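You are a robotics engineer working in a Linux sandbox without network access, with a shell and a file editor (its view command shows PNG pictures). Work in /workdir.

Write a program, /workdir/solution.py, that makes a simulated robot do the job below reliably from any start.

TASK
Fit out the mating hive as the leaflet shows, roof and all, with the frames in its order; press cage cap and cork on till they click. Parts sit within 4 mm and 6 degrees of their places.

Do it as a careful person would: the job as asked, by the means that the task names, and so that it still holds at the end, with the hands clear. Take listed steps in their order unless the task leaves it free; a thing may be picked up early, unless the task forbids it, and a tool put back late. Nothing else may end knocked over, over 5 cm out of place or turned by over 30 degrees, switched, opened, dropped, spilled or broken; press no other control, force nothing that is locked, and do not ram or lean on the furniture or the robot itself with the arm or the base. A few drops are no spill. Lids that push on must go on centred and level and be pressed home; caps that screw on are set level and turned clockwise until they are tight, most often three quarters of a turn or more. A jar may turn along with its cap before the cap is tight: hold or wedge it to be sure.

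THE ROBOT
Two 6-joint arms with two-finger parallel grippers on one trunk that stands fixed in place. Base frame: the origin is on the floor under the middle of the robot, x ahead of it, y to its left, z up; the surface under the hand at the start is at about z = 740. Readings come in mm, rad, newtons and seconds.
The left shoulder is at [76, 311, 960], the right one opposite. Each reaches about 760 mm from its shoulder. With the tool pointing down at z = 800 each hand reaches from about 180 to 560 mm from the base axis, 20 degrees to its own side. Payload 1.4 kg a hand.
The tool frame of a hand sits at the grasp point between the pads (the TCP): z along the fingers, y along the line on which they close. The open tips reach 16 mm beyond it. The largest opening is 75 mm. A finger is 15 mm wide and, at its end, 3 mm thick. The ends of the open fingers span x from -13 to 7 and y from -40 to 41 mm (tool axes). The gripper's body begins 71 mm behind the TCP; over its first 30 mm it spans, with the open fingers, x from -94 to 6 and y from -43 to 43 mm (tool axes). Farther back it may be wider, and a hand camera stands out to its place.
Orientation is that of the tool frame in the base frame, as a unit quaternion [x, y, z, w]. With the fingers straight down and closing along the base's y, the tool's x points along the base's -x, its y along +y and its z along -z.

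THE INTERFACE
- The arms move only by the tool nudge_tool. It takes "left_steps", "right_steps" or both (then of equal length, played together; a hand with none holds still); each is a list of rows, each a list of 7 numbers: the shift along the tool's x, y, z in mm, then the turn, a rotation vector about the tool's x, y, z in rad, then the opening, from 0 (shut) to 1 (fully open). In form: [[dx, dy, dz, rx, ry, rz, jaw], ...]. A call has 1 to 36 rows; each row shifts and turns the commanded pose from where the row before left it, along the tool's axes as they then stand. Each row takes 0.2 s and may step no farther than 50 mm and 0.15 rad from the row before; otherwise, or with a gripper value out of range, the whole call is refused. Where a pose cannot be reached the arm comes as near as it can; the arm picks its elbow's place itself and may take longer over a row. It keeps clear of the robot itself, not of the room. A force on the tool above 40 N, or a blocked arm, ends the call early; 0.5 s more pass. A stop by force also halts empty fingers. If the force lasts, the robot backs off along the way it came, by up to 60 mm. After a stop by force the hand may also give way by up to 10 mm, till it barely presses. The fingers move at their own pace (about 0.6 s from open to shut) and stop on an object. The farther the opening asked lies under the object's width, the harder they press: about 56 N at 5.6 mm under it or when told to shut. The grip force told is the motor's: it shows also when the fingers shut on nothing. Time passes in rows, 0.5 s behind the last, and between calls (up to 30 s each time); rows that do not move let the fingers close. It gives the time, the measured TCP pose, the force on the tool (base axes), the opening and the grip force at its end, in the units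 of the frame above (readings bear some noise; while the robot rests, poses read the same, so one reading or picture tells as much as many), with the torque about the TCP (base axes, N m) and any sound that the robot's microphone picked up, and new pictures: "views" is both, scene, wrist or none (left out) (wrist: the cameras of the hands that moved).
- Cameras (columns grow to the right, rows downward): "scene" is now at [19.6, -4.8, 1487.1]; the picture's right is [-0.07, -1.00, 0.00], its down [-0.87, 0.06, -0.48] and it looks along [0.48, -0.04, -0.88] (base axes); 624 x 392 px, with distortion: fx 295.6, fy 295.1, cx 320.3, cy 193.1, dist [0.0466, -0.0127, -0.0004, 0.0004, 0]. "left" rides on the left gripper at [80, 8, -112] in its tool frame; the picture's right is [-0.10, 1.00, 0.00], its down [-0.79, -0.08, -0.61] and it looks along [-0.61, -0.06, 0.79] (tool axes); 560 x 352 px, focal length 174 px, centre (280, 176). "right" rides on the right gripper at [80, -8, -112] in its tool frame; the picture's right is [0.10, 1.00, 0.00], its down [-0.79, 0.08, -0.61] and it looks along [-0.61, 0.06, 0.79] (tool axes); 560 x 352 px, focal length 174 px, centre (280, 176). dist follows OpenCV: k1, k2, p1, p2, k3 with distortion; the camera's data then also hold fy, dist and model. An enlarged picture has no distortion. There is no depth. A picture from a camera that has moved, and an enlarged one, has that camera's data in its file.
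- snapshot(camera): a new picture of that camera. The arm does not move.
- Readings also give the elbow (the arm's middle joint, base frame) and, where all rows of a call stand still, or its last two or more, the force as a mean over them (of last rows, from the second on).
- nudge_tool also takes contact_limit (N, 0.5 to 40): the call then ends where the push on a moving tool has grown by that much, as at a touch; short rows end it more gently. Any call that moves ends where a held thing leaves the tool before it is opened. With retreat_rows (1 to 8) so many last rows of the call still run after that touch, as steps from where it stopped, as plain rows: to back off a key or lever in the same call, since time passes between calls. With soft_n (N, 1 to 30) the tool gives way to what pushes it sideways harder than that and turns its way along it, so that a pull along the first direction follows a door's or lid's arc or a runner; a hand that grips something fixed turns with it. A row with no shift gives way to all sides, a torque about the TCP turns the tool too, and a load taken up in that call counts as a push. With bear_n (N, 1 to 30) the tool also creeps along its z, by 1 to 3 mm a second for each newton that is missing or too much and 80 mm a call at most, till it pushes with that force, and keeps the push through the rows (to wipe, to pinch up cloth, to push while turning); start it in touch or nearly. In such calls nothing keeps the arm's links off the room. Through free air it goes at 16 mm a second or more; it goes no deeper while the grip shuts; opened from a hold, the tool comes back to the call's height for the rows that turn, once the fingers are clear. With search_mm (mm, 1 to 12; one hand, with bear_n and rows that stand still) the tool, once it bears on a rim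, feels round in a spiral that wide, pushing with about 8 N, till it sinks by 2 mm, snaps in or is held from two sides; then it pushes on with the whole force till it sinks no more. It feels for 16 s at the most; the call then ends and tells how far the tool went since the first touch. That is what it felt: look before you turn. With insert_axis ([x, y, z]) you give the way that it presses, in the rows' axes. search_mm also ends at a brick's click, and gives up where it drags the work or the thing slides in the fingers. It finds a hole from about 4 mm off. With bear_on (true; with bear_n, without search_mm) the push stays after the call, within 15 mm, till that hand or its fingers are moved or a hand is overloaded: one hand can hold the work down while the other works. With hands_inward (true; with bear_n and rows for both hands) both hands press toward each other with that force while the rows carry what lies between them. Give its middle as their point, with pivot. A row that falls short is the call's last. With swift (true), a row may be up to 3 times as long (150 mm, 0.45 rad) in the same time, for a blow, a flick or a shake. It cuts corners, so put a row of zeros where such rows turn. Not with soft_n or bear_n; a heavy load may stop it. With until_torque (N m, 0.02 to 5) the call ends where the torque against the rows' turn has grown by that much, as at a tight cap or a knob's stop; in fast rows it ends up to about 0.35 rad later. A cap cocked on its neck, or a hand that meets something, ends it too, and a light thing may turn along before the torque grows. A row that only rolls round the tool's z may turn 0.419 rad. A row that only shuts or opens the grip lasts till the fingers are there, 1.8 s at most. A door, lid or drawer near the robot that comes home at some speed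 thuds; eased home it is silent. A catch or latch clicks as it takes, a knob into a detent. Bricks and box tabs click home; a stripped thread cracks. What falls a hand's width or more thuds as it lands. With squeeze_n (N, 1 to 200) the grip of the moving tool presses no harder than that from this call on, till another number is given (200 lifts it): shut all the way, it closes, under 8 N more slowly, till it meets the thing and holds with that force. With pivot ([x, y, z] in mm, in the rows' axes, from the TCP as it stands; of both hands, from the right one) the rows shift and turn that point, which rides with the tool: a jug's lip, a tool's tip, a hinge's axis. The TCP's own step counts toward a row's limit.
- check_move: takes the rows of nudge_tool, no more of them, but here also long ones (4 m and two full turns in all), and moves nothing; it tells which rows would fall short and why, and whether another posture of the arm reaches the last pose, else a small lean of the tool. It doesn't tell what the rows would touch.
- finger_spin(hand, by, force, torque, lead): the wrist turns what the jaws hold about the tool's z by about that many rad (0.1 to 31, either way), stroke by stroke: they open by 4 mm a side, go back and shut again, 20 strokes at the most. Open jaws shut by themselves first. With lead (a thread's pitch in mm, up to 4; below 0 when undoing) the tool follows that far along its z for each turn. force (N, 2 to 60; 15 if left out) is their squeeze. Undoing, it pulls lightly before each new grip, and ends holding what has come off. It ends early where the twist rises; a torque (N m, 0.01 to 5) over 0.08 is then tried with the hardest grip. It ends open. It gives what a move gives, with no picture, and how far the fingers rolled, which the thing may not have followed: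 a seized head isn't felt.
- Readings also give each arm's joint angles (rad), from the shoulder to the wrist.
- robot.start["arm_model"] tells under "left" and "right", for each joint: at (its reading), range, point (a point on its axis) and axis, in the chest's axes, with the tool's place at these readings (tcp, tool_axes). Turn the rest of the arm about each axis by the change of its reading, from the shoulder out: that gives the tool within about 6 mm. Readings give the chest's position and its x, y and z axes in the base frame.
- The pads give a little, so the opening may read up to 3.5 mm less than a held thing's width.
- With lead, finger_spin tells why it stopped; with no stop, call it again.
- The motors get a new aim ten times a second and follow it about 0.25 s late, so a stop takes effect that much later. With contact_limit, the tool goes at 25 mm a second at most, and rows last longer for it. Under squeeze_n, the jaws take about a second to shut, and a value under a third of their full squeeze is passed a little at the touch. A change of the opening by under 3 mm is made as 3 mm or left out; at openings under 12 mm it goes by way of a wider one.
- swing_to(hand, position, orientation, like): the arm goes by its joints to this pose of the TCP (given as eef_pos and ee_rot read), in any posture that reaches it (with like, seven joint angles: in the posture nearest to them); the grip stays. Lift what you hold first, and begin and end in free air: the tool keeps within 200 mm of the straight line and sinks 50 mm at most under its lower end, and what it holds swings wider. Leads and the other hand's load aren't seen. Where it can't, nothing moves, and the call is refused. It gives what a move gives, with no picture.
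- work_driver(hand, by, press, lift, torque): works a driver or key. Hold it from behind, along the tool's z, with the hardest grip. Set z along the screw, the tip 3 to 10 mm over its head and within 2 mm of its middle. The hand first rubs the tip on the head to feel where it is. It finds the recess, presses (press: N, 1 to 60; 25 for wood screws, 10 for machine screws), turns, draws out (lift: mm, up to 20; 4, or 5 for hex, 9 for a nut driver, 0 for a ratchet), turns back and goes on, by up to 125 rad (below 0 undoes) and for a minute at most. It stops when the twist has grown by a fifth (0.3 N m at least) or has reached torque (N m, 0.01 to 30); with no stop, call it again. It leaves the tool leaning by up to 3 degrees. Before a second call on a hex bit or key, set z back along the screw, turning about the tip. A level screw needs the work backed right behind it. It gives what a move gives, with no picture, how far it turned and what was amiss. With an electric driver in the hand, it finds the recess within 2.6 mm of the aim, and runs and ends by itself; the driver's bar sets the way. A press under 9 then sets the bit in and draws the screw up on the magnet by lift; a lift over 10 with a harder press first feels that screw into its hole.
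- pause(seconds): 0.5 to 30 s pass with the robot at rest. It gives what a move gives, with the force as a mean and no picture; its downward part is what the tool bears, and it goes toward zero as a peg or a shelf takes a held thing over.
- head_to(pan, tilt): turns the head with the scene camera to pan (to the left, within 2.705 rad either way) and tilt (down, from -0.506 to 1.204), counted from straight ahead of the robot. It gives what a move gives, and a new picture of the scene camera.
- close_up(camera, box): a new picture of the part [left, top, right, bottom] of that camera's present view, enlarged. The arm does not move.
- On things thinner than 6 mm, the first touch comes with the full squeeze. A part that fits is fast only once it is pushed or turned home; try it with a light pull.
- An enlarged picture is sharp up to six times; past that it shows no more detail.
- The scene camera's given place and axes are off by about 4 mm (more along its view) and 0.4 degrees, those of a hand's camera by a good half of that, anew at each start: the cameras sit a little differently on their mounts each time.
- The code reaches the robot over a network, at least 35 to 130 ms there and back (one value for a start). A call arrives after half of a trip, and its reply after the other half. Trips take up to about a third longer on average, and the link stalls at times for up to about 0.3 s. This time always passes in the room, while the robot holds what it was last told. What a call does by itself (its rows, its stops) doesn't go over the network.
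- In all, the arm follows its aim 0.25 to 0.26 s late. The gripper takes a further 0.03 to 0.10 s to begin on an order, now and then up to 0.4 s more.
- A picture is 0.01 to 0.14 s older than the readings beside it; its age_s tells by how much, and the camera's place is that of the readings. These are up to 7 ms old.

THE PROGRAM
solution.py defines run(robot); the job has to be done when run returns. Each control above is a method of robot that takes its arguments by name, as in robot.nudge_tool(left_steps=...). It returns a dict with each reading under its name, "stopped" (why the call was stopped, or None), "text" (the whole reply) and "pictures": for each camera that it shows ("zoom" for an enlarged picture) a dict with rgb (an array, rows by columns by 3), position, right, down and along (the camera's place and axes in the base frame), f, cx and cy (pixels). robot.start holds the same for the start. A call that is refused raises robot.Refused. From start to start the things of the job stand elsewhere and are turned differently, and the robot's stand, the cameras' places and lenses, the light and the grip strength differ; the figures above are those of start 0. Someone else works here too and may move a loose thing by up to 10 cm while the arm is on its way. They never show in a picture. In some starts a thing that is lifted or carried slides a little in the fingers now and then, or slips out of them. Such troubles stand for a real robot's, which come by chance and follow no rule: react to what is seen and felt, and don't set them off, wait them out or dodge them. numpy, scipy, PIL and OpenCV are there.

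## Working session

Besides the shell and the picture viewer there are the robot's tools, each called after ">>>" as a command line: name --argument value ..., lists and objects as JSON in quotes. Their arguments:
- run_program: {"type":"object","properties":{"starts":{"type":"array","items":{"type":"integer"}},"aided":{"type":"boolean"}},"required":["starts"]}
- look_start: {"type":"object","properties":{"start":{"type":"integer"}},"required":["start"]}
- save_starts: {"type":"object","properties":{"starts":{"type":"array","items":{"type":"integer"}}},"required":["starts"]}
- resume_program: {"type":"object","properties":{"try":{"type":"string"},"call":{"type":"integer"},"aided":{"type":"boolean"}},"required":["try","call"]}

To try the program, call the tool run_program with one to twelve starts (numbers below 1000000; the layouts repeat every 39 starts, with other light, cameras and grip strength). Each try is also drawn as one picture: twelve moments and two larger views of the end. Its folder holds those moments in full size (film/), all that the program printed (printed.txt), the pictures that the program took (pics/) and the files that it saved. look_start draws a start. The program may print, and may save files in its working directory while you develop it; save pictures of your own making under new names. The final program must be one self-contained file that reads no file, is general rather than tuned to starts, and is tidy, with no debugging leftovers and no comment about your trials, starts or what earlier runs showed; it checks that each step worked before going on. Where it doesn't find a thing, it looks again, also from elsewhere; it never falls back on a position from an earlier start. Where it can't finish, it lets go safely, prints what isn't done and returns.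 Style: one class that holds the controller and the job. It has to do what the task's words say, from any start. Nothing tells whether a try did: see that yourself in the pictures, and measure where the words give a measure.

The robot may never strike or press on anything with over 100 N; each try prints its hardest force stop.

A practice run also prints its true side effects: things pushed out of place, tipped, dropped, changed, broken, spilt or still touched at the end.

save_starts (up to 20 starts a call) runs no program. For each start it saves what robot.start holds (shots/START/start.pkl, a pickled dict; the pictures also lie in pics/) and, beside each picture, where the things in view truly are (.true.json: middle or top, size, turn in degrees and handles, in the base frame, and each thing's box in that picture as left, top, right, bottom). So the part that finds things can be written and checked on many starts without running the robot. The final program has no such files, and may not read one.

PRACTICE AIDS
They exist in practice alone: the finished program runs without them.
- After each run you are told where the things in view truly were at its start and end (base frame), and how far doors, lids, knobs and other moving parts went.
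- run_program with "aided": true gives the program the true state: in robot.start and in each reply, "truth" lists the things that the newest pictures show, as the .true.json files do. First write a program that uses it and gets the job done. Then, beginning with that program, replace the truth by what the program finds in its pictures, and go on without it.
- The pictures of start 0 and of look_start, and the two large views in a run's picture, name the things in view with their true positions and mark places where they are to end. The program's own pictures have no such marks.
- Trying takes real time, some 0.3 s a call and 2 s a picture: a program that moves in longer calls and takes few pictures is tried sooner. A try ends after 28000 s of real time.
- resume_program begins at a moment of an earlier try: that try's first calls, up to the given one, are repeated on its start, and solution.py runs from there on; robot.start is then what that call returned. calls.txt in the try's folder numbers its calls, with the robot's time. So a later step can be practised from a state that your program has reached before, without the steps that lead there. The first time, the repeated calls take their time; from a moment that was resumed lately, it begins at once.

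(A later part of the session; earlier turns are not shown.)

>>> run_program --starts '[0,5,19,14]' --aided true

```text
start 0: the program ran to its end; ended at 1090 s after 788 calls; force stops 0; side effects: none; picture: runs/023_start0/film.png
truly, at the start (base frame, mm): hive box middle [496.0, 12.0, 807.0], turned -83.0 degrees; landing board middle [617.0, 245.0, 753.0], turned 170.0 degrees; mouse guard middle [760.0, 351.0, 745.0], turned -179.0 degrees; foundation frame middle [457.0, 357.0, 797.0], turned -97.0 degrees; brood frame middle [447.0, 278.0, 797.0], turned -97.0 degrees; brood frame middle [462.0, 397.0, 797.0], turned -97.0 degrees; honey frame middle [452.0, 317.0, 797.0], turned -97.0 degrees; frame feeder middle [321.0, 204.0, 787.0], turned 1.0 degrees; feeder float middle [642.0, -65.0, 782.0], turned 1.0 degrees; crown board middle [378.0, -388.0, 755.0], turned -86.0 degrees; queen cage middle [659.0, 61.0, 776.0], turned 108.0 degrees; hive roof middle [653.0, -393.0, 773.0], turned -35.0 degrees; cage cap middle [436.0, -223.0, 746.0], turned 62.0 degrees; feed cork middle [345.0, -88.0, 752.0], turned -13.0 degrees; frame rack middle [451.0, 307.0, 787.0], turned -97.0 degrees; parts block middle [600.0, 360.0, 752.0], turned -90.0 degrees
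truly, at the end (base frame, mm): hive box middle [580.0, -26.0, 807.0], turned -72.0 degrees; landing board middle [507.0, -50.0, 759.0], turned -73.0 degrees; mouse guard middle [495.0, -54.0, 794.0], turned -72.0 degrees; foundation frame middle [445.0, 520.0, 768.0], turned -53.0 degrees; brood frame middle [519.0, 457.0, 771.0], turned -45.0 degrees; brood frame middle [412.0, 557.0, 749.0], turned -61.0 degrees; honey frame middle [459.0, 480.0, 772.0], turned -52.0 degrees; frame feeder middle [293.0, 237.0, 787.0], turned -19.0 degrees; feeder float middle [695.0, -52.0, 782.0], turned 18.0 degrees; crown board middle [378.0, -388.0, 755.0], turned -86.0 degrees; queen cage middle [661.0, 62.0, 777.0], turned 108.0 degrees; hive roof middle [653.0, -393.0, 773.0], turned -35.0 degrees; cage cap middle [436.0, -223.0, 746.0], turned 62.0 degrees; feed cork middle [338.0, -91.0, 752.0], turned -18.0 degrees; frame rack middle [418.0, 302.0, 787.0], turned -108.0 degrees
Trouble: the left arm finds no way.
Trouble: the left arm finds no way.
Trouble: the left arm finds no way.
Trouble: the landing board doesn't go in.
Trouble: the right arm was stopped in row 2 (right hand): the arm was blocked; the commanded pose is now the measured one.
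Trouble: the right arm was stopped in row 2 (right hand): the arm was blocked; the commanded pose is now the measured one.
Trouble: the guard isn't between the fingers.
Trouble: no hand can bring the guard to its place.
Trouble: no hand can bring the guard to its place.
Trouble: no hand can bring the guard to its place.
Trouble: no hand can bring the guard to its place.
Trouble: no hand can bring the guard to its place.
Not done: fit the guard, fit the foundation frame, fit the brood frame, fit the second brood frame, fit the honey frame, fit the feeder, fit the float, fit the crown board, fit the cage, fit the cork, fit the cap, fit the roof.

start 5: the program ran to its end; ended at 580 s after 378 calls; force stops 0; side effects: none; picture: runs/023_start5/film.png
truly, at the start (base frame, mm): hive box middle [577.0, -67.0, 807.0], turned 95.0 degrees; landing board middle [680.0, 192.0, 753.0], turned 66.0 degrees; mouse guard middle [541.0, 258.0, 745.0], turned 106.0 degrees; foundation frame middle [408.0, 303.0, 797.0], turned -87.0 degrees; brood frame middle [412.0, 223.0, 797.0], turned -87.0 degrees; brood frame middle [406.0, 343.0, 797.0], turned -87.0 degrees; honey frame middle [410.0, 263.0, 797.0], turned -87.0 degrees; frame feeder middle [403.0, -87.0, 787.0], turned 178.0 degrees; feeder float middle [338.0, 42.0, 782.0], turned 4.0 degrees; crown board middle [450.0, -450.0, 755.0], turned -66.0 degrees; queen cage middle [575.0, 355.0, 776.0], turned 96.0 degrees; hive roof middle [701.0, -433.0, 773.0], turned -98.0 degrees; cage cap middle [506.0, -274.0, 746.0], turned 159.0 degrees; feed cork middle [332.0, -210.0, 752.0], turned 82.0 degrees; frame rack middle [410.0, 253.0, 787.0], turned -87.0 degrees
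truly, at the end (base frame, mm): hive box middle [497.0, -115.0, 807.0], turned -94.0 degrees; landing board middle [638.0, 176.0, 753.0], turned -62.0 degrees; mouse guard middle [541.0, 258.0, 745.0], turned 106.0 degrees; foundation frame middle [408.0, 303.0, 797.0], turned -87.0 degrees; brood frame middle [412.0, 223.0, 797.0], turned -87.0 degrees; brood frame middle [406.0, 343.0, 797.0], turned -87.0 degrees; honey frame middle [410.0, 263.0, 797.0], turned -87.0 degrees; frame feeder middle [387.0, -274.0, 787.0], turned 90.0 degrees; feeder float middle [338.0, 42.0, 782.0], turned 4.0 degrees; crown board middle [450.0, -450.0, 755.0], turned -66.0 degrees; queen cage middle [575.0, 355.0, 776.0], turned 96.0 degrees; hive roof middle [701.0, -433.0, 773.0], turned -98.0 degrees; feed cork middle [332.0, -210.0, 752.0], turned 82.0 degrees
Trouble: the left arm finds no way.
Trouble: the left arm finds no way.
Trouble: the left arm finds no way.
Trouble: the left arm finds no way.
Trouble: the left arm finds no way.
Trouble: the left arm finds no way.
Trouble: the left arm finds no way.
Trouble: the left arm finds no way.
Not done: fit the landing board, fit the guard, fit the foundation frame, fit the brood frame, fit the second brood frame, fit the honey frame, fit the feeder, fit the float, fit the crown board, fit the cage, fit the cork, fit the cap, fit the roof.

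start 19: the program ran to its end; ended at 1179 s after 896 calls; force stops 0; side effects: none; picture: runs/023_start19/film.png
truly, at the start (base frame, mm): hive box middle [508.0, 60.0, 807.0], turned 166.0 degrees; landing board middle [660.0, 238.0, 753.0], turned -12.0 degrees; mouse guard middle [495.0, 257.0, 745.0], turned -76.0 degrees; foundation frame middle [320.0, 430.0, 797.0], turned -86.0 degrees; brood frame middle [325.0, 350.0, 797.0], turned -86.0 degrees; brood frame middle [317.0, 470.0, 797.0], turned -86.0 degrees; honey frame middle [323.0, 390.0, 797.0], turned -86.0 degrees; frame feeder middle [329.0, 295.0, 797.0], turned -86.0 degrees; feeder float middle [276.0, 116.0, 782.0], turned 45.0 degrees; crown board middle [308.0, -360.0, 755.0], turned -88.0 degrees; queen cage middle [447.0, 399.0, 776.0], turned -45.0 degrees; hive roof middle [520.0, -292.0, 773.0], turned -100.0 degrees; cage cap middle [317.0, -124.0, 746.0], turned -89.0 degrees; feed cork middle [330.0, -53.0, 752.0], turned -128.0 degrees; frame rack middle [323.0, 380.0, 787.0], turned -86.0 degrees; parts block middle [550.0, 410.0, 752.0], turned -90.0 degrees
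truly, at the end (base frame, mm): hive box middle [464.0, 14.0, 807.0], turned -145.0 degrees; landing board middle [419.0, 77.0, 759.0], turned -144.0 degrees; mouse guard middle [413.0, 88.0, 794.0], turned -145.0 degrees; foundation frame middle [532.0, 56.0, 824.0], turned -145.0 degrees; brood frame middle [502.0, 37.0, 824.0], turned -145.0 degrees; brood frame middle [474.0, 16.0, 824.0], turned -145.0 degrees; honey frame middle [444.0, -3.0, 824.0], turned -145.0 degrees; frame feeder middle [406.0, -31.0, 824.0], turned -145.0 degrees; feeder float middle [406.0, -28.0, 823.0], turned 35.0 degrees; crown board middle [307.0, -359.0, 755.0], turned -88.0 degrees; queen cage middle [447.0, 399.0, 776.0], turned -45.0 degrees; hive roof middle [520.0, -292.0, 773.0], turned -100.0 degrees; cage cap middle [317.0, -124.0, 746.0], turned -89.0 degrees; feed cork middle [330.0, -53.0, 752.0], turned -128.0 degrees; frame rack middle [323.0, 380.0, 787.0], turned -86.0 degrees
Trouble: the guard doesn't go in.
Trouble: the right arm was stopped in row 1 (right hand): the held thing left the tool; the commanded pose is now the measured one.
Trouble: the crown board isn't between the fingers.
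Trouble: the crown board isn't between the fingers.
Trouble: the crown board isn't between the fingers.
Trouble: the crown board isn't between the fingers.
Trouble: the crown board isn't between the fingers.
Trouble: the crown board isn't between the fingers.
Trouble: the crown board isn't between the fingers.
Not done: fit the crown board, fit the cage, fit the cork, fit the cap, fit the roof.

start 14: the program ran to its end; ended at 1022 s after 622 calls; force stops 0; side effects: none; picture: runs/023_start14/film.png
truly, at the start (base frame, mm): hive box middle [476.0, -210.0, 807.0], turned -9.0 degrees; landing board middle [568.0, 31.0, 753.0], turned 29.0 degrees; mouse guard middle [647.0, 226.0, 745.0], turned -43.0 degrees; foundation frame middle [386.0, 214.0, 797.0], turned -94.0 degrees; brood frame middle [381.0, 134.0, 797.0], turned -94.0 degrees; brood frame middle [389.0, 254.0, 797.0], turned -94.0 degrees; honey frame middle [384.0, 174.0, 797.0], turned -94.0 degrees; frame feeder middle [378.0, 79.0, 797.0], turned -94.0 degrees; feeder float middle [275.0, -83.0, 782.0], turned -117.0 degrees; crown board middle [354.0, -468.0, 755.0], turned -85.0 degrees; queen cage middle [370.0, -36.0, 776.0], turned 63.0 degrees; hive roof middle [559.0, -552.0, 773.0], turned -92.0 degrees; cage cap middle [505.0, -372.0, 746.0], turned -155.0 degrees; feed cork middle [468.0, -34.0, 752.0], turned 44.0 degrees; frame rack middle [383.0, 164.0, 787.0], turned -94.0 degrees; parts block middle [550.0, 210.0, 752.0], turned -90.0 degrees
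truly, at the end (base frame, mm): hive box middle [516.0, -160.0, 807.0], turned -105.0 degrees; landing board middle [442.0, -140.0, 759.0], turned -104.0 degrees; mouse guard middle [603.0, 122.0, 753.0], turned 92.0 degrees; foundation frame middle [382.0, 214.0, 797.0], turned -95.0 degrees; brood frame middle [374.0, 135.0, 797.0], turned -95.0 degrees; brood frame middle [386.0, 254.0, 797.0], turned -95.0 degrees; honey frame middle [379.0, 175.0, 797.0], turned -95.0 degrees; frame feeder middle [371.0, 80.0, 797.0], turned -95.0 degrees; feeder float middle [291.0, 1.0, 782.0], turned -120.0 degrees; crown board middle [354.0, -468.0, 755.0], turned -85.0 degrees; queen cage middle [370.0, -36.0, 776.0], turned 63.0 degrees; hive roof middle [559.0, -552.0, 773.0], turned -92.0 degrees; cage cap middle [505.0, -372.0, 746.0], turned -155.0 degrees; feed cork middle [269.0, -238.0, 752.0], turned 1.0 degrees
Trouble: the guard doesn't go in.
Trouble: the guard isn't where it was.
Trouble: the left arm was stopped in row 8 (left hand): the held thing left the tool; the commanded pose is now the measured one.
Trouble: the guard isn't where it was.
Trouble: the guard isn't where it was.
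Trouble: the guard isn't where it was.
Trouble: the guard isn't between the fingers.
Trouble: the guard isn't where it was.
Not done: fit the guard, fit the foundation frame, fit the brood frame, fit the second brood frame, fit the honey frame, fit the feeder, fit the float, fit the crown board, fit the cage, fit the cork, fit the cap, fit the roof.
```

```bash
cd /workdir; wc runs/023_start*/log.txt; grep -v "  seek" runs/023_start19/log.txt | cut -c1-170 | head -230
```

```text
  360  5096 27260 runs/023_start0/log.txt
  315  3978 21121 runs/023_start14/log.txt
  412  5868 30919 runs/023_start19/log.txt
  179  1862  9805 runs/023_start5/log.txt
 1266 16804 89105 total
0|0 SURVEY
11|24   look l [-4.7 1.5 3.5 -1.7 -2.8 1.6]  0.56 
12|24   look l [0.1 0.1 0 0.2 0 -0.2]  0.55 
16|38   look r [-3.8 -2.9 0.8 -0.8 -0.5 -1.3]  0.61 
17|38   look r [0.3 -0.1 0.3 0 -0.1 0]  0.62 
19|38 DRAG box [-40 -40 0 0 0 48]
19|38 PINCH box left cost 1.0 open [40 40] tool [112 0 121] z [-1 -2 -10] at [505 57 808]
22|55   look l [-5.8 -8 -6.1 1.7 0.1 -0.5]  0.61 box 0.58 err[0.6 -0.9 0.5]
24|57   look l [-1.6 -2.6 -1.2 -0.1 0.2 -0.2]  0.57 box 0.53 err[0 -2.6 0.5]
27|62   settle 2.3>1.1/1
28|63   opening 14.8
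33|74   look l [-0.3 -2.8 -9.3 0.6 0.5 0]  0.53 box 0.55 err[-2.3 -1.8 0.5]
33|74 STOP feeder [250 -40 740]
33|74 PINCH feeder left cost 2.1 open [18 30] tool [21 0 88] z [0 0 -10] at [326 295 797]
35|88   look l [-2.6 2.7 0.7 -0.6 -0.8 -0.3]  0.59 feede 0.71 err[-2.2 -0.5 0]
37|89   look l [-0.8 1.7 -0.6 0.1 0.2 0.4]  0.57 feede 0.72 err[-2.9 -0.5 0]
38|91   settle 2.5>1.2/1
41|95   opening 2.8
44|103   look l [-5.4 -2 -6 0.4 0.3 -0.2] grip[-0.3 -1.5 -1.4 -0.5 0.1 -0.1] 0.57 feede 0.57 err[-2.5 2.4 2.9] tilt 1/1
47|108   feed False [-0.5 -1.9 6.3 -0.1 -0.2 -0.1] [0 -2 5]
51|112   look l [-1.8 -1.8 -3.1 0.2 -0.3 0]  0.59 feede 0.60 err[-2.7 1.3 0]
51|112 STOP landing board [590 280 740]
51|112 PINCH landing board left cost 3.2 open [40 40] tool [-8 -30 30] z [6 -1 -8] at [657 235 753]
53|118   look l [1.1 4 4.3 0.1 -0.4 0.1]  0.63 landi 0.64 err[-1.3 -1.3 0]
55|120   look l [-1.3 0.9 0.8 0.1 0.3 0]  0.74 landi 0.74 err[-0.6 -3.8 0]
58|124   settle 4.1>1.2/3
63|131   settle 2.0>3.4/3
64|132   opening 14.8
67|137   look l [-0.6 1.2 -1.7 0.5 -0.1 0] grip[-1.2 0.6 -2.3 -0.4 0.6 0.1] 0.66 landi 0.65 err[-1.9 -1.4 -0.4] tilt 1/1
69|139   settle 6.0>0.7/1
71|142   feed True [0.4 -0.6 1.9 0 -0.3 -0.1] [1 0 4]
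75|146   look l [0.3 0.7 1.3 0 -0.2 0]  0.61 landi 0.66 err[-1.1 -0.6 0]
75|146 PINCH landing board left cost 3.3 open [40 40] tool [0 -40 28] z [6 4 -7] at [591 281 753]
77|152   look l [2.2 2.8 0.9 -0.5 -0.4 0.5]  0.66 landi 0.66 err[-1.2 -1.4 0]
79|154   look l [-0.3 -0.8 -1.1 0 0.1 -0.1]  0.72 landi 0.68 err[-1 -0.6 0]
80|155   settle 3.6>1.2/1
83|160   opening 12.9
86|168   look l [1.9 -0.8 1.9 0.3 -0.4 -0.1] grip[-1.3 1.1 0.3 0.1 0.3 0.1] 0.59 landi 0.65 rel[-1.3 -4.3 -0.1] tilt 1/1 TRUE[1.4 -138.5 28.5] y0 ; box 0.54 err[-2.5 -3.2
89|172   look l [-1.7 0.3 -1.7 0.1 0.3 -0.1] grip[0 -0.5 0.2 0.2 -0.1 -0.3] 0.59 landi 0.62 rel[0.6 -1.7 -0.9] tilt 1/1 TRUE[-0.2 -121.6 4.5] y0 ; box 0.47 err[-4.3 -1.2 
94|178   settle 3.5>1.0/5
95|178   look l [0.3 -0.4 0.5 0 -0.2 -0.1] grip[0 0.2 0 0.2 0 0.1] 0.62 landi 0.65 rel[0.1 -1.7 -0.7] TRUE[1.2 -121.3 7.5] y0 ; box 0.50 err[-4.4 -0.1 0.5]
100|183   settle 1.7>1.1/5
101|183   look l [0 0.1 -0.1 0 0 0] grip[0 0 0 0 0 0] 0.61 landi 0.65 rel[-0.1 -0.7 -1.3] TRUE[0.1 -123 7.5] y1 ; box 0.49 err[-4.8 -0.6 0.5]
106|188   settle 1.3>1.7/5
110|195   feed False [-3.5 5.3 -2.2 0.5 0.6 0.7] [-7 7 6]
112|197   look l [-1.2 -0.5 -0.6 0 0.2 -0.2] grip[-0.3 -0.6 -1.3 -2.1 0.3 0.2] 0.59 landi 0.62 rel[0 -2.1 -1.1] tilt 2/2 TRUE[2.6 -121.1 9.5] y0 ; box 0.52 err[-4.8 0.1 0
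117|203   settle 5.5>1.5/5
118|203   look l [1 0.4 0.3 0 -0.2 0.1] grip[0 -0.1 0 0 0 0.1] 0.64 landi 0.66 rel[0.6 -1 -0.9] tilt 1/1 TRUE[-2.1 -122.6 7.5] y1 ; box 0.54 err[-5 -0.3 0.5]
120|205   settle 3.0>0.6/2
121|205   look l [0.3 0.2 0.1 0 -0.1 0] grip[0 0 0 0 0 0] 0.62 landi 0.65 rel[0 -1.3 -1.2] tilt 1/0 TRUE[-0.5 -123.8 6.5] y1 ; box 0.51 err[-5.3 -0.8 0.5]
122|207   feed False [-24.9 33.3 -4.8 0.4 0.7 0.2] [-6 6 4]
124|209   look l [-0.7 -1 0 -0.1 0.1 -0.2] grip[0 0 0 0 0 0] 0.61 landi 0.64 rel[-0.7 -1 -0.5] tilt 1/1 TRUE[5.3 -124.2 9.5] y1 ; box 0.53 err[-4.4 0 0.5]
129|214   settle 3.3>0.7/5
130|214   look l [0 -0.4 0.2 0 -0.1 -0.1] grip[0 0 0 0 0 0] 0.63 landi 0.66 rel[0.7 -1.3 -1.4] tilt 1/0 TRUE[1.7 -124.1 9.5] y1 ; box 0.53 err[-4.3 0.4 0.5]
134|221   feed True [-2.2 2.3 -0.8 0.3 0.1 0.4] [-5 4 2]
135|222   press [1 -2.5 1.5 -0.4 -0.4 -0.2] [2 2 -4] 
139|227   look l [-0.5 -1.2 0.6 -0.2 0.2 0]  0.58 landi 0.61 rel[0.6 -1.3 -0.9] tilt 2/3 TRUE[1.3 -81.1 6.5] y2
139|227 RESULT landing board True [0.8 -1.9 0] [0 0 0.5]
139|227 STOP guard [697 205 744]
139|227 PINCH guard left cost 3.9 open [19 30] tool [22 -2 56] z [8 2 -5] at [492 255 746]
141|232   look l [0 -0.5 -1.4 0.2 0.2 -0.2]  0.45 guard 0.47 err[-4.1 -0.9 1.3] tilt 60/60
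143|234   look l [-0.3 -0.9 -0.8 -0.1 0.1 -0.1]  0.45 guard 0.40 err[-4 0.3 1.3] tilt 60/60
143|234   refind guard 0.18 [0 0 0 0 0 0] err[-4 0.3 1.3] tilt 60/60
144|236   settle 3.7>1.4/1
147|240   opening 3.1
150|248   look l [-2.5 0.7 -4 0.1 0.6 0] grip[-0.1 4 -2 2.3 -1.5 -0.3] 0.44 guard 0.47 err[-5 0.1 -2.4] tilt 59/56
153|253   feed True [0.6 -0.3 1.8 0.1 -0.2 -0.1] [-8 -1 6]
157|257   look l [0 1.2 -1.2 0.1 0 0.1]  0.53 guard 0.55 err[-4.7 2.4 1.3] tilt 60/60
157|257 PINCH guard left cost 6.4 open [30 13] tool [-29 -2 61] z [8 -3 -5] at [669 218 746]
159|265   look l [0 3.3 -0.4 -0.1 0.2 0.3]  0.67 guard 0.52 err[-2.2 1 1.3] tilt 60/60
161|267   look l [0 1.3 0.2 -0.1 0 0.2]  0.61 guard 0.61 err[-0.9 -2.8 1.3] tilt 60/60
163|269   settle 5.0>0.9/2
166|274   settle 3.0>1.3/1
167|275   opening 2.8
170|283   look l [1.2 1.4 2.2 -0.4 -0.2 0.7] grip[-3 -4.4 -2.1 -2.3 2.2 0.6] 0.57 guard 0.55 rel[2.1 -1 3.5] tilt 14/16 TRUE[5.2 -114.8 78.5] y1 ; box 0.52 err[0.7 -1.5 0
177|291   settle 8.2>5.8/5
178|291   look l [-0.1 -0.1 0.6 0 -0.1 -0.1] grip[0 3.7 5 3.7 0 -0.2] 0.57 guard 0.62 rel[3 -1.5 1.2] tilt 9/9 TRUE[-0.1 -92.8 57.5] y1 ; box 0.52 err[3.1 -2.5 0.5]
183|297   settle 11.7>0.9/5
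184|297   look l [-0.6 0.2 -0.4 0 0.1 0] grip[3.6 -1 -1 -0.9 -3.1 -0.8] 0.52 guard 0.53 rel[0.4 -0.8 1.1] tilt 16/16 TRUE[-0.5 -86.4 62.5] y1 ; box 0.51 err[1 0.5 0.5]
189|302   settle 3.6>1.4/5
190|302   look l [0.5 -0.4 0.6 -0.1 -0.1 0] grip[0.2 0 -0.1 -0.1 -0.4 0] 0.53 guard 0.55 rel[0.9 -1.4 0.7] tilt 14/14 TRUE[1.5 -85.4 64.5] y1 ; box 0.49 err[1.6 -0.1 0.5]
195|307   settle 1.7>1.6/5
197|310   feed False [-1.8 -0.5 6.3 -0.1 -0.1 -0.2] [0 1 8]
199|312   look l [-0.3 0.1 -0.4 0 0.1 0] grip[-0.1 -0.1 0.2 0 0.5 -0.1] 0.52 guard 0.54 rel[0.5 -0.4 1.1] tilt 14/14 TRUE[0.3 -87 61.5] y-1 ; box 0.51 err[1.7 -0.2 0.5]
201|314   settle 1.4>0.8/2
202|314   look l [-0.3 -0.1 -0.4 0 0.1 0] grip[-0.1 0 -0.2 -0.1 -0.2 0.1] 0.53 guard 0.55 rel[1.2 -1.5 1.1] tilt 14/14 TRUE[0.1 -85.6 63.5] y0 ; box 0.51 err[2.1 0.2 0.5]
204|317   feed False [-1.2 0.1 5.5 -0.1 0.3 0] [-1 -1 7]
206|318   look l [0.2 0.4 0 0 0 0.1] grip[0.1 0.2 -0.2 0.2 -0.3 0] 0.53 guard 0.55 rel[0.6 -1.3 1.7] tilt 14/14 TRUE[-2.1 -85.3 60.5] y0 ; box 0.50 err[0.9 -1.7 0.5]
211|324   settle 4.1>3.1/5
212|324   look l [0.4 0.1 0.5 0 -0.1 0.1] grip[0 0.1 0.2 0.2 0.1 0.1] 0.53 guard 0.55 rel[0.2 -0.3 1.4] tilt 14/13 TRUE[-0.5 -86.4 63.5] y0 ; box 0.50 err[0.1 -2.3 0.5]
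217|329   settle 3.1>3.1/5
218|329   look l [0 0.1 0.2 0.1 0 0] grip[0 0 0.5 0 0.3 -0.1] 0.53 guard 0.55 rel[0.9 -0.8 0.5] tilt 14/13 TRUE[-0.5 -86.4 63.5] y-1 ; box 0.50 err[0.5 -2.3 0.5]
223|334   settle 3.4>2.8/5
225|337   feed False [-2.2 2.3 5.8 0.3 0.3 0] [1 2 7]
227|339   look l [-0.2 0 -0.4 0.1 0 0] grip[0.1 -0.1 -0.3 -0.1 -0.2 0] 0.52 guard 0.54 rel[0.2 -0.6 1.4] tilt 15/14 TRUE[3.1 -86.5 62.5] y0 ; box 0.50 err[0.7 -1.7 0.5]
229|342   feed False [0.4 1.8 7.7 -0.2 0.1 0.3] [0 1 7]
232|346   settle 2.6>1.6/2
233|346   look l [0 -0.2 0.2 -0.1 0 0] grip[-5.1 0 -3.3 -0.2 5.2 0.2] 0.53 guard 0.57 rel[2 -2.1 3] tilt 15/15 TRUE[0.1 -85.6 64.5] y0 ; box 0.49 err[0.9 -2 0.5]
238|351   settle 7.5>2.1/5
239|351   look l [0 0.2 0.3 0 0 0] grip[3.5 0 2.2 0.2 -3.9 -0.1] 0.51 guard 0.52 rel[-0.2 -0.9 1] tilt 13/14 TRUE[-3.5 -85.5 62.5] y1 ; box 0.50 err[0.3 -2.1 0.5]
244|356   settle 5.5>1.9/5
245|356   look l [-0.2 -0.4 0 -0.1 0.1 0] grip[-0.2 0 0 0.1 0.3 -0.1] 0.53 guard 0.54 rel[0.3 -1.4 0.7] tilt 14/14 TRUE[0.1 -85.6 63.5] y0 ; box 0.51 err[0.5 -2.1 0.5]
250|362   settle 2.3>1.8/5
252|365   feed False [-2.4 1.2 5.9 0.2 0.3 0] [0 1 8]
254|367   settle 2.6>1.8/1
255|367   look l [-0.2 0.5 -0.4 0.1 0.1 0.1] grip[0 -0.1 -0.2 -0.1 -0.1 0] 0.53 guard 0.54 rel[-0.3 -0.9 1.2] tilt 14/14 TRUE[2.3 -85.9 64.5] y0 ; box 0.51 err[0.1 -2.7 0
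260|372   settle 2.8>2.4/5
261|372   look l [0.1 0.1 0.2 0 0 0] grip[-0.1 0.2 0.5 0.3 0.3 -0.1] 0.53 guard 0.54 rel[0 -0.9 0.5] tilt 14/13 TRUE[2.3 -85.9 63.5] y0 ; box 0.50 err[0 -3 0.5]
266|378   settle 2.8>3.6/5
267|378   look l [-0.1 -0.3 0.3 0 0 0] grip[0 0.3 -0.4 0.3 -0.2 0] 0.53 guard 0.54 rel[0.3 -1.4 0.8] tilt 14/13 TRUE[1.5 -85.4 63.5] y0 ; box 0.50 err[0.3 -2.3 0.5]
272|383   settle 3.1>2.5/5
274|386   feed False [-1 3.9 6.7 0.5 0.4 0.8] [0 3 8]
276|388   look l [-0.1 -0.5 0.3 0 0 -0.1] grip[-2.9 -0.6 -2.6 -0.8 3 0.1] 0.53 guard 0.55 rel[0 -1.1 2.3] tilt 16/15 TRUE[2.5 -87.3 66.5] y-2 ; box 0.51 err[0.8 -0.6 0.5]
280|392   settle 4.7>0.9/4
281|392   look l [0.5 0.2 0.5 -0.1 -0.1 0.1] grip[0.3 -0.2 0.7 -0.2 0 0.1] 0.51 guard 0.54 rel[0.3 -1.1 1.5] tilt 14/13 TRUE[-2.5 -87.5 63.5] y0 ; box 0.50 err[0.1 -2.3 0
284|395   settle 2.4>0.9/3
285|395   look l [-0.1 -0.2 -0.3 -0.1 0 0] grip[0 -0.1 0.1 -0.1 -0.1 0] 0.52 guard 0.53 rel[0.4 -0.8 1.2] tilt 14/13 TRUE[0.3 -87 63.5] y0 ; box 0.49 err[-0.1 -2.2 0.5]
287|398   feed False [1.2 -1 6.3 0.1 -0.1 -0.2] [2 -2 9]
293|405   settle 3.1>3.0/5
294|405   look l [-0.3 0.3 0 0.1 0 0] grip[0 0.5 -0.1 0.5 0 0] 0.52 guard 0.53 rel[0.4 -1.1 1.6] tilt 14/13 TRUE[0.1 -85.6 62.5] y0 ; box 0.50 err[0.2 -2 0.5]
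299|410   settle 4.2>2.8/5
300|410   look l [-0.5 0.3 -0.3 0.1 0.1 0] grip[-0.2 0.6 -0.2 0.6 0.2 -0.1] 0.52 guard 0.54 rel[0.5 -1.4 1] tilt 13/13 TRUE[0.1 -85.6 63.5] y-1 ; box 0.51 err[0.7 -2 0.5]
304|415   settle 4.7>1.0/4
305|415   look l [0.1 0.4 0.1 0 -0.1 0.1] grip[0.1 -0.2 0.1 -0.3 -0.1 0] 0.52 guard 0.53 rel[0.2 -0.8 1.3] tilt 15/14 TRUE[1.2 -86.4 62.5] y-1 ; box 0.51 err[0 -1 0.5]
310|420   settle 4.5>4.0/5
312|423   feed False [-3.5 2.8 6.3 0.3 0.8 0.1] [2 -1 11]
312|423 TROUBLE the guard doesn't go in
316|431   look l [-1 -0.4 -1.3 -0.1 0.2 0] grip[-0.6 -1 -0.6 -1.3 1.6 0.2] 0.69 guard 0.55 err[-2 -2.4 1.3] tilt 61/60
318|435   feed True [3.2 0.6 5.9 -0.2 -0.8 0.2] [-9 1 6]
322|440   look l [0.1 -0.4 -0.9 -0.2 0.1 0]  0.68 guard 0.54 err[0.5 -3.7 1.3] tilt 60/60
323|446 SURVEY
330|446   refind box 0.54 [-10 4 0 0 0 0] err[-3.7 -2.4 0.5]
330|446   refind cork 0.33 [-2 -3 0 0 0 -7] err[-5.6 -2 0]
330|446   refind guard 0.58 [-5 1 0 0 0 -2] err[-3.3 -1.8 1.3] tilt 60/60
330|446   refind feeder 0.65 [-1 -3 0 0 0 0] err[-4.4 -2.4 0]
330|446 PINCH guard left cost 6.4 open [30 13] tool [-29 -2 61] z [8 -3 -5] at [670 222 746]
332|454   look l [0.2 4.1 -0.2 0 0 0.4]  0.68 guard 0.51 err[-0.4 -2.6 1.3] tilt 60/60
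334|456   look l [-0.3 -0.1 -0.6 -0.1 0.1 0]  0.59 guard 0.59 err[-0.5 -2.8 1.3] tilt 60/60
335|457   settle 2.3>1.3/1
338|462   settle 3.1>0.7/1
339|463   opening 2.8
342|470   look l [1.2 0.2 1.2 0.1 -0.4 0.2] grip[-1.6 -4 -2 -2.4 1.2 0] 0.58 guard 0.58 rel[0.6 0.5 2.3] tilt 14/16 TRUE[2.2 -113.9 77.5] y-1 ; box 0.51 err[-0.1 -1.1 0.5
345|474   look l [-0.2 -0.7 0.1 -0.3 0.1 0] grip[1.3 2.5 2 2.5 -1.7 -0.4] 0.52 guard 0.54 rel[1 -0.3 1.1] tilt 12/12 TRUE[-1.9 -86.7 62.5] y0 ; box 0.48 err[0.6 -1.7 0.5]
350|480   settle 3.9>1.4/5
351|480   look l [-0.5 0.3 -0.7 0.2 0.1 0] grip[0 0.1 0.2 0.1 0 0.1] 0.52 guard 0.55 rel[0.8 -0.4 0.6] tilt 13/12 TRUE[0.1 -85.6 64.5] y0 ; box 0.47 err[0.7 -1.1 0.5]
356|485   settle 1.6>1.6/5
357|485   look l [-0.2 -0.1 0 0 0.1 0] grip[0 0 -0.3 0 -0.2 0] 0.52 guard 0.55 rel[1.2 -0.3 0.9] tilt 13/12 TRUE[0.1 -85.6 64.5] y0 ; box 0.46 err[0.6 -0.7 0.5]
362|490   settle 1.7>2.2/5
364|493   feed False [-1.3 1.4 5.4 0.2 -0.1 0.1] [-1 1 6]
366|495   look l [-0.3 -0.4 -0.1 0 0 0] grip[0 0 0.3 0.1 0.1 -0.1] 0.54 guard 0.55 rel[0.8 -0.5 0.7] tilt 14/14 TRUE[-0.5 -86.4 63.5] y-1 ; box 0.52 err[1 0.5 0.5]
368|498   feed True [-1.4 0.1 4.6 0.1 0.3 0.1] [0 0 7]
372|502   look l [0.6 1 1.4 -0.1 -0.1 0.3]  0.50 guard 0.49 rel[0.9 0.3 -0.6] tilt 2/4 TRUE[-0.7 -81.4 26.5] y0
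372|502 RESULT guard True [-0.1 -0.2 0] [0 0 1]
372|502 STOP foundation frame [530 240 740]
372|502 PINCH foundation frame left cost 2.2 open [34 45] tool [0 1 93] z [2 0 -10] at [318 430 797]
374|506   look l [2 6.9 4.2 0.4 -1 -0.4]  0.52 found 0.58 err[-2.2 -0.2 0]
376|509   settle 4.6>1.0/1
377|509   look l [-0.2 2 0.4 0.1 0.1 0.3]  0.62 found 0.73 err[-2.3 -0.5 0]
378|510   settle 2.9>1.4/1
382|516   settle 2.9>0.5/2
383|517   opening 17.9
386|525   look l [-0.4 -2.6 -4.5 0.5 0.1 -0.2] grip[0.1 -0.5 -0.3 0.3 0 -0.4] 0.55 found 0.60 err[2.2 -1.2 -1.5] tilt 1/1
389|529   feed True [1.8 -0.5 2.2 0.1 -0.3 -0.1] [2 -1 2]
393|533   look l [-1.2 -2.8 -1.3 0.2 0.2 -0.3]  0.59 found 0.71 err[1.9 0.2 0]
393|533 PINCH foundation frame left cost 3.1 open [45 28] tool [0 8 98] z [3 -5 -8] at [532 238 787]
395|536   look l [0.3 -1 2.4 0.3 -0.2 -0.2]  0.58 found 0.65 err[0.6 0 0]
397|539   settle 3.4>1.0/1
398|539   look l [-0.2 1.6 -0.1 0.1 0.1 0.3]  0.57 found 0.69 err[0.2 1 0]
401|543   opening 18.2
404|548   look l [-3.1 -4.7 -2.1 0.2 0.3 -0.6] grip[0.4 1.8 -0.9 0.5 -0.2 -0.1] 0.60 found 0.56 rel[-1.5 1.4 -0.3] tilt 1/1 TRUE[-71.2 0.2 150.4] y-1 ; box 0.57 err[0.1 -
407|551   look l [-2 -2.6 0.1 0.1 0.1 -0.4] grip[0.2 0.3 0.4 -0.2 0 0.1] 0.60 found 0.58 rel[0.1 1.9 0] tilt 1/0 TRUE[-76.2 0 143.4] y-1 ; box 0.51 err[-0.2 -0.3 0.5]
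409|554   settle 4.4>1.5/2
410|554   look l [0.4 0 0.4 0 -0.1 0.1] grip[0.1 0 0 0 0 0.1] 0.61 found 0.59 rel[-0.5 2.1 -0.3] tilt 1/0 TRUE[-80.1 -2.1 140.4] y0 ; box 0.50 err[0 -0.6 0.5]
417|566   feed True [-1.3 1.3 1 0.1 0 -0.1] [0 1 3]
419|567   look l [-0.8 0.7 -0.8 0.2 0.1 -0.1] grip[-0.1 -0.8 -0.1 -0.3 0.1 0] 0.58 found 0.53 rel[-0.5 2 0.7] TRUE[-80.9 -1.5 55.5] y0 ; box 0.54 err[-1.7 -0.6 0.5]
422|570   settle 1.5>0.9/3
423|570   look l [-0.2 0.2 0.1 0.1 0 0] grip[-0.3 -0.2 0 -0.1 0.2 0] 0.58 found 0.52 rel[-0.1 1.5 0.3] TRUE[-79.8 0.1 56.5] y0 ; box 0.54 err[-1.6 -0.1 0.5]
425|574   feed True [0.4 1.3 1.6 0.2 0 0] [0 0 5]
426|575   press [-0.8 0.3 0.2 0 0.1 0] [1 0 4] 
430|579   look l [-1.3 -2 0.8 0 0 -0.2]  0.58 found 0.64 rel[-0.6 0.1 0.4] TRUE[-79.8 0.1 37.5] y0
430|579 RESULT foundation frame True [-0.3 -0.9 0] [0 0 0]
430|579 STOP brood frame [530 260 740]
430|579 PINCH brood frame left cost 2.2 open [34 45] tool [0 1 93] z [2 0 -10] at [324 349 797]
432|583   look l [2.2 0.8 4.5 -0.3 -1.1 0.2]  0.53 brood 0.61 err[-1.5 0.3 0]
434|586   settle 5.5>1.6/1
435|586   look l [0.2 1 0.8 0 -0.1 0.3]  0.58 brood 0.75 err[-1.5 -0.7 0]
440|592   settle 3.3>1.1/3
441|594   opening 18.5
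444|601   look l [-0.1 -2.3 -2.9 0.2 0 -0.2] grip[0.1 -2.7 9 -0.5 -0.1 -0.4] 0.55 brood 0.57 err[2.9 -1.3 2.2] tilt 1/1
447|604   settle 3.4>1.3/2
448|606   feed True [0.2 -0.5 4.3 0 0.2 0.1] [6 0 7]
452|610   look l [-0.7 -1.2 -3.1 0 0.3 0]  0.56 brood 0.63 err[2.3 0.6 0]
452|610 PINCH brood frame left cost 3.0 open [45 28] tool [0 6 95] z [3 -5 -8] at [530 259 787]
454|612   look l [0.2 -0.9 1 -0.1 -0.1 -0.2]  0.54 brood 0.55 err[1 0 0]
457|616   settle 3.6>1.9/2
458|616   look l [-0.4 0.3 -0.4 0.1 0.2 0.1]  0.55 brood 0.67 err[0.3 1.1 0]
462|621   settle 2.0>2.7/4
465|625   opening 18.5
468|631   look l [-1.8 -2.7 -1 0.1 0.1 -0.3] grip[3 3.1 -0.6 0.1 -2 -0.4] 0.58 brood 0.57 rel[-1.7 1.4 0.5] tilt 3/3 TRUE[-39.6 0 144.4] y0 ; box 0.56 err[-0.7 -0.2 0.5]
471|635   settle 4.3>1.3/1
472|635   look l [-1.4 -0.3 -1.2 0.3 0.3 0] grip[0.2 0.3 0.1 -0.1 0.1 0.2] 0.59 brood 0.58 rel[-0.5 1.8 -0.7] tilt 1/1 TRUE[-45.1 -1 137.4] y-1 ; box 0.55 err[-1.2 -0.3 0
478|646   feed True [-4.3 2.3 -3.7 0.6 0.9 0] [0 0 4]
480|649   settle 3.8>2.2/1
481|649   look l [-0.8 0.3 -1.5 0.1 0.2 0] grip[-1.9 -2 -0.3 -0.4 1.3 0.2] 0.58 brood 0.61 rel[-2 -0.6 0.1] tilt 1/1 TRUE[-42.7 -2.7 50.5] y-1 ; box 0.55 err[-1.2 0.4 0.5
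486|654   settle 4.2>0.4/5
487|654   look l [0.5 0.5 0.7 0.1 -0.1 0.1] grip[0.8 0.9 0.3 0 -0.6 -0.2] 0.55 brood 0.50 rel[-1.1 -0.3 0.2] tilt 1/0 TRUE[-46.2 1 55.5] y0 ; box 0.54 err[-1.8 -0.2 0.5]
492|659   settle 1.9>1.2/5
493|659   look l [0 0.1 -0.1 0 0 0] grip[-0.3 0.1 0 0.1 0.2 0] 0.57 brood 0.52 rel[-2 0.2 0.1] tilt 1/0 TRUE[-44.6 -0.2 54.5] y0 ; box 0.55 err[-1.7 0 0.5]
495|663   feed True [0 -1.4 3.4 -0.3 -0.1 -0.1] [0 0 6]
496|664   press [0.7 1.2 0.8 0.1 -0.1 0.2] [0 0 3] 
500|668   look l [-1 -2.8 0.4 -0.1 0 -0.4]  0.60 brood 0.70 rel[-1 0.5 -0.1] TRUE[-44.3 -1.5 37.5] y0
500|668 RESULT brood frame True [0.4 -1.4 0] [0 0 0]
500|668 PINCH second brood frame left cost 2.9 open [45 28] tool [0 4 92] z [6 0 -8] at [315 470 797]
502|672   look l [1.9 4.3 5.3 -0.2 -0.9 0.6]  0.45 secon 0.58 err[-0.7 -5.1 0]
504|676   settle 9.3>1.7/1
505|676   look l [-0.5 2.6 1.4 0.2 -0.2 0.5]  0.47 secon 0.64 err[-0.1 -2.2 0]
508|679   settle 2.7>0.9/3
511|684   settle 3.3>0.9/1
512|685   opening 18.2
515|694   look l [-1.9 -2.7 -2.5 0.4 0.1 -0.1] grip[0 0.3 2.8 -0.1 -0.4 -0.6] 0.59 secon 0.57 rel[-1.9 1 0.3] tilt 2/2 TRUE[5.3 -2.1 142.4] y-1 ; box 0.59 err[-0.9 0.3 0.
518|699   settle 2.9>0.9/1
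519|699   look l [-2.5 -1.8 -1.4 0.3 0.2 -0.4] grip[0.3 0.5 0.3 -0.2 0.1 0.2] 0.61 secon 0.61 rel[-0.1 1.4 0.6] tilt 1/1 TRUE[-6.3 -1.3 136.4] y-1 ; box 0.59 err[-1 0.1 0
522|702   settle 3.2>0.7/3
523|702   look l [-0.5 -1.5 0.9 -0.1 -0.1 -0.1] grip[-0.1 0 0 0 0 -0.1] 0.61 secon 0.59 rel[-0.5 1.1 0.1] tilt 1/0 TRUE[-7.4 0.7 140.4] y0 ; box 0.60 err[-0.7 0.1 0.5]
530|714   feed True [-3.1 1.6 -0.3 0.3 0.4 0.1] [1 -1 3]
532|715   look l [-0.4 0.8 -0.8 0.2 0.1 0] grip[-0.2 -0.6 0 -0.2 0.2 0.1] 0.58 secon 0.57 rel[-0.7 0.3 0] TRUE[-9.1 -1.8 55.5] y0 ; box 0.56 err[-1 -0.8 0.5]
537|720   settle 1.6>0.4/5
538|720   look l [0.2 0.1 0.1 0 -0.1 0] grip[0.2 0 0 0 -0.1 0] 0.58 secon 0.55 rel[-1.1 0.3 0] TRUE[-8.8 0.4 55.5] y0 ; box 0.59 err[-1.2 -0.6 0.5]
540|724   feed True [1 -1.1 4.9 -0.2 -0.1 0] [0 0 7]
541|725   press [0 0.7 -0.2 0.1 0 0] [-1 1 3] 
```

View /workdir/runs/023_start19/film.png

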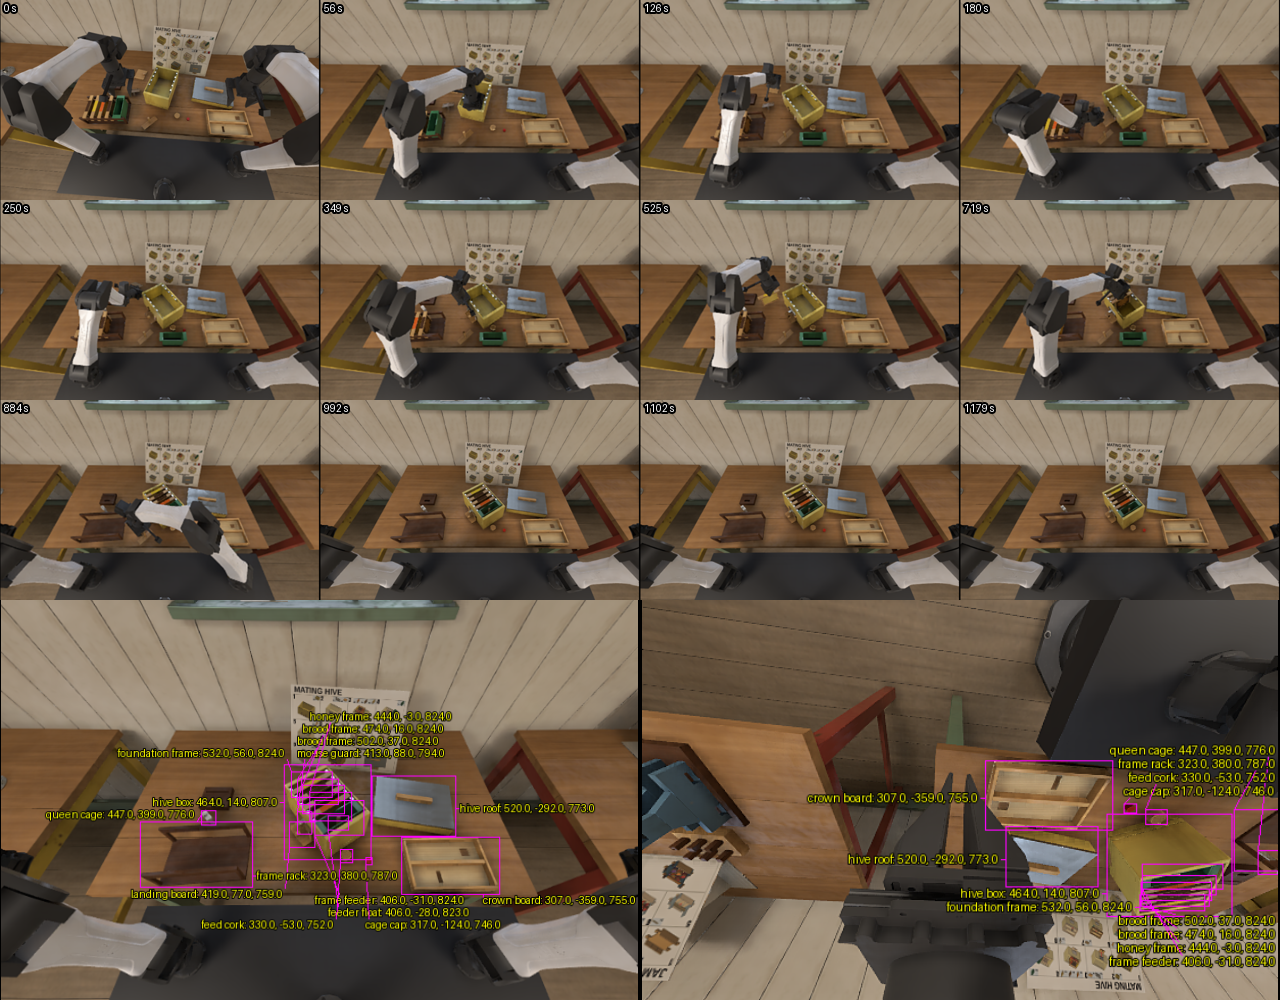

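```bash
cd /workdir && cat > tools/lg.sh <<'E'
#!/bin/bash
# lg.sh run from to : condensed log between call numbers
awk -F'|' -v a=${2:-0} -v b=${3:-99999} '$1+0>=a && $1+0<=b' runs/$1/log.txt | grep -v "  seek" | sed -E 's/ ; box [0-9.]+ err.*//; s/ +/ /g; s/the commanded pose is now the measured one//g' | cut -c1-${W:-150}
E
cat > tools/ev.sh <<'E'
#!/bin/bash
# main events only
awk -F'|' -v a=${2:-0} -v b=${3:-99999} '$1+0>=a && $1+0<=b' runs/$1/log.txt | grep -E "TROUBLE|RESULT|DRAG|SHOVE|shoved|STOP|  ! |Error|real|refind" | sed -E 's/ +/ /g; s/; the commanded pose is now the measured one//g' | cut -c1-${W:-130}
E
chmod +x tools/*.sh; tools/lg.sh 023_start19 690 800 | grep -v settle;  tools/ev.sh 023_start5
```

```text
692|914 look r [0 0 -0.1 0 0 0] grip[0 0.1 0 -0.1 0 -0.1] 0.71 float 0.74 rel[0.5 0.7 0.5] tilt 1/1 TRUE[72.7 -1.7 137.5] y-180 ; feede 0.78 rel[-0.5 
698|922 feed False [1.9 2.3 84 0.5 -0.4 0] [7 6 7]
700|924 look r [0.8 -0.6 1.3 0.1 -0.2 -0.1] grip[-0.1 0 0 -0.4 0.1 -0.3] 0.74 float 0.78 rel[0.1 0.1 0.4] tilt 1/0 TRUE[74.7 -0.7 135.5] y-180 ; feede
706|929 look r [0.4 -0.3 -0.2 0 0 -0.1] grip[0 0.1 0 0.2 -0.1 0.1] 0.72 float 0.76 rel[-0.1 1.1 0.8] TRUE[72.7 -1.7 136.5] y179 ; feede 0.80 rel[-0.6 
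709|932 look r [0.1 -0.1 -0.1 0 0 0] grip[-0.1 0 0.1 0.2 0.2 0.1] 0.71 float 0.74 rel[-0.1 0.8 0.3] tilt 1/0 TRUE[74.1 -1.5 135.5] y179 ; feede 0.79 r
710|934 feed False [4.6 1.2 84.6 0.6 -0.8 0.2] [8 6 7]
712|935 look r [-0.2 0.6 0.3 0.1 0 0.1] grip[-0.1 -0.1 0.1 -0.3 -0.2 -0.2] 0.72 float 0.77 rel[0.1 0.4 0.4] tilt 1/1 TRUE[75.5 -1.2 133.5] y-180 ; fee
716|938 look r [-0.2 -0.2 -0.4 0 0.1 0] grip[0.1 0 -0.4 0.2 0.5 0.1] 0.70 float 0.72 rel[0.2 0.4 0.8] tilt 1/0 TRUE[75.3 0.2 135.5] y179 ; feede 0.78 
717|940 feed False [4.1 1.6 84.9 0.6 -1.1 0.2] [8 6 8]
719|942 look r [1 -0.8 0.2 0 -0.1 -0.2] grip[-0.4 -0.1 0.3 -0.5 0.4 -0.4] 0.73 float 0.77 rel[-0.2 1.3 0.3] tilt 1/1 TRUE[74.7 -0.7 134.5] y179 ; feed
723|946 look r [-1.5 1.9 -0.3 0 0.1 0.3] grip[0.3 0 -0.2 0.4 -0.8 0.2] 0.70 float 0.77 rel[0.1 0.8 0.6] tilt 1/1 TRUE[75.9 -7.6 134.5] y-180 ; feede 0
725|947 look r [0 -0.2 0 -0.1 0 0] grip[-0.1 0 0.2 0 0.1 0] 0.72 float 0.77 rel[-0.1 0.1 0.4] tilt 1/1 TRUE[75.8 -2.6 134.5] y-180 ; feede 0.77 rel[-0
732|960 feed True [2.9 2.7 0.7 0.2 -0.4 0.2] [1 2 3]
736|964 look r [0.9 -1.4 0.4 -0.2 0.1 -0.2] 0.73 float 0.66 rel[2.9 1.3 2.8] TRUE[71.6 -3.4 41.5] y-180
736|964 RESULT float True [1.1 -0.9 0] [0 0 0.3]
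736|964 PINCH crown board right cost 7.0 open [37 37] tool [-21 0 27] z [0 4 -9] at [302 -361 755]
738|969 look r [-0.6 0.4 2.3 -0.3 -0.6 0] 0.58 crown 0.61 err[-3.8 -1.8 0]
741|972 look r [1.2 -0.5 0.7 0 -0.5 -0.1] 0.51 crown 0.51 err[-2.3 -0.9 0]
746|979 opening 11.8
748|982 ! nudge_tool stopped in row 1 (right hand): the held thing left the tool;  ['stopped in row 1 (right hand): the held thing left the tool; ']
749|983 TROUBLE the right arm was stopped in row 1 (right hand): the held thing left the tool; 
754|992 SURVEY
761|992 refind crown board 0.32 [-20 9 0 0 0 0] err[-20.6 7.2 31.5]
761|992 refind cap 0.73 [-2 -2 0 0 0 1] err[-5.1 -2.8 0]
761|992 refind cork 0.56 [-3 0 0 0 0 5] err[-5.8 -1.8 0]
761|992 refind cage 0.60 [-3 0 0 0 0 -1] err[-1.9 -0.8 0.5]
761|992 PINCH crown board right cost 7.0 open [37 37] tool [-21 0 27] z [0 4 -9] at [286 -352 786]
763|1000 look r [2.3 -1.7 3 -0.3 -0.4 -0.3] 0.37 crown 0.17 err[-20.6 7.2 31.5]
763|1000 refind crown board 0.04 [0 0 0 0 0 0] err[-20.6 7.2 31.5]
766|1003 look r [0 0 0 0 0 0] 0.19 crown 0.16 err[-20.6 7.2 31.5]
766|1003 refind crown board 0.01 [0 0 0 0 0 0] err[-20.6 7.2 31.5]
770|1010 opening 0.0
770|1010 TROUBLE the crown board isn't between the fingers
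775|1020 SURVEY
782|1020 refind crown board 0.29 [0 0 0 0 0 0] err[-20.6 7.2 31.5]
782|1020 PINCH crown board right cost 7.0 open [37 37] tool [-21 0 27] z [0 4 -9] at [286 -352 786]
784|1027 look r [1.3 -0.7 1.8 -0.2 -0.2 -0.1] 0.35 crown 0.21 err[-23.4 -5.9 31.5]
784|1027 refind crown board 0.07 [0 0 0 0 0 0] err[-23.4 -5.9 31.5]
788|1032 look r [0 0 0 0 0 0] 0.18 crown 0.18 err[-23.4 -5.9 31.5]
788|1032 refind crown board 0.01 [0 0 0 0 0 0] err[-23.4 -5.9 31.5]
793|1040 opening 0.0
793|1040 TROUBLE the crown board isn't between the fingers
798|1050 SURVEY
19|39 STOP feeder [390 -280 740]
37|72 DRAG box [-80 -40 0 0 0 168]
58|118 DRAG box [-60 -40 0 0 0 60]
71|147 SHOVE landing board [-28 -25 0 0 0 -57]
82|185 refind landing board 0.52 [-40 -38 0 0 0 58] err[3.6 -4.8 0]
82|185 shoved [-69 -63 0 0 0 1]
82|185 SHOVE landing board [-36 -9 0 0 0 -49]
91|206 refind landing board 0.54 [-21 -26 0 0 0 42] err[4 -5.3 0]
91|206 shoved [-57 -34 0 0 0 -7]
91|206 SHOVE landing board [-14 -10 0 0 0 -26]
98|222 shoved [-13 -25 0 0 0 -6]
98|222 STOP landing board [570 80 740]
118|253 STOP landing board [630 180 740]
151|302 TROUBLE the left arm finds no way
181|338 TROUBLE the left arm finds no way
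213|376 TROUBLE the left arm finds no way
244|413 TROUBLE the left arm finds no way
275|450 TROUBLE the left arm finds no way
306|488 TROUBLE the left arm finds no way
338|526 TROUBLE the left arm finds no way
367|562 TROUBLE the left arm finds no way
378|580 real 762 cpu 71
```

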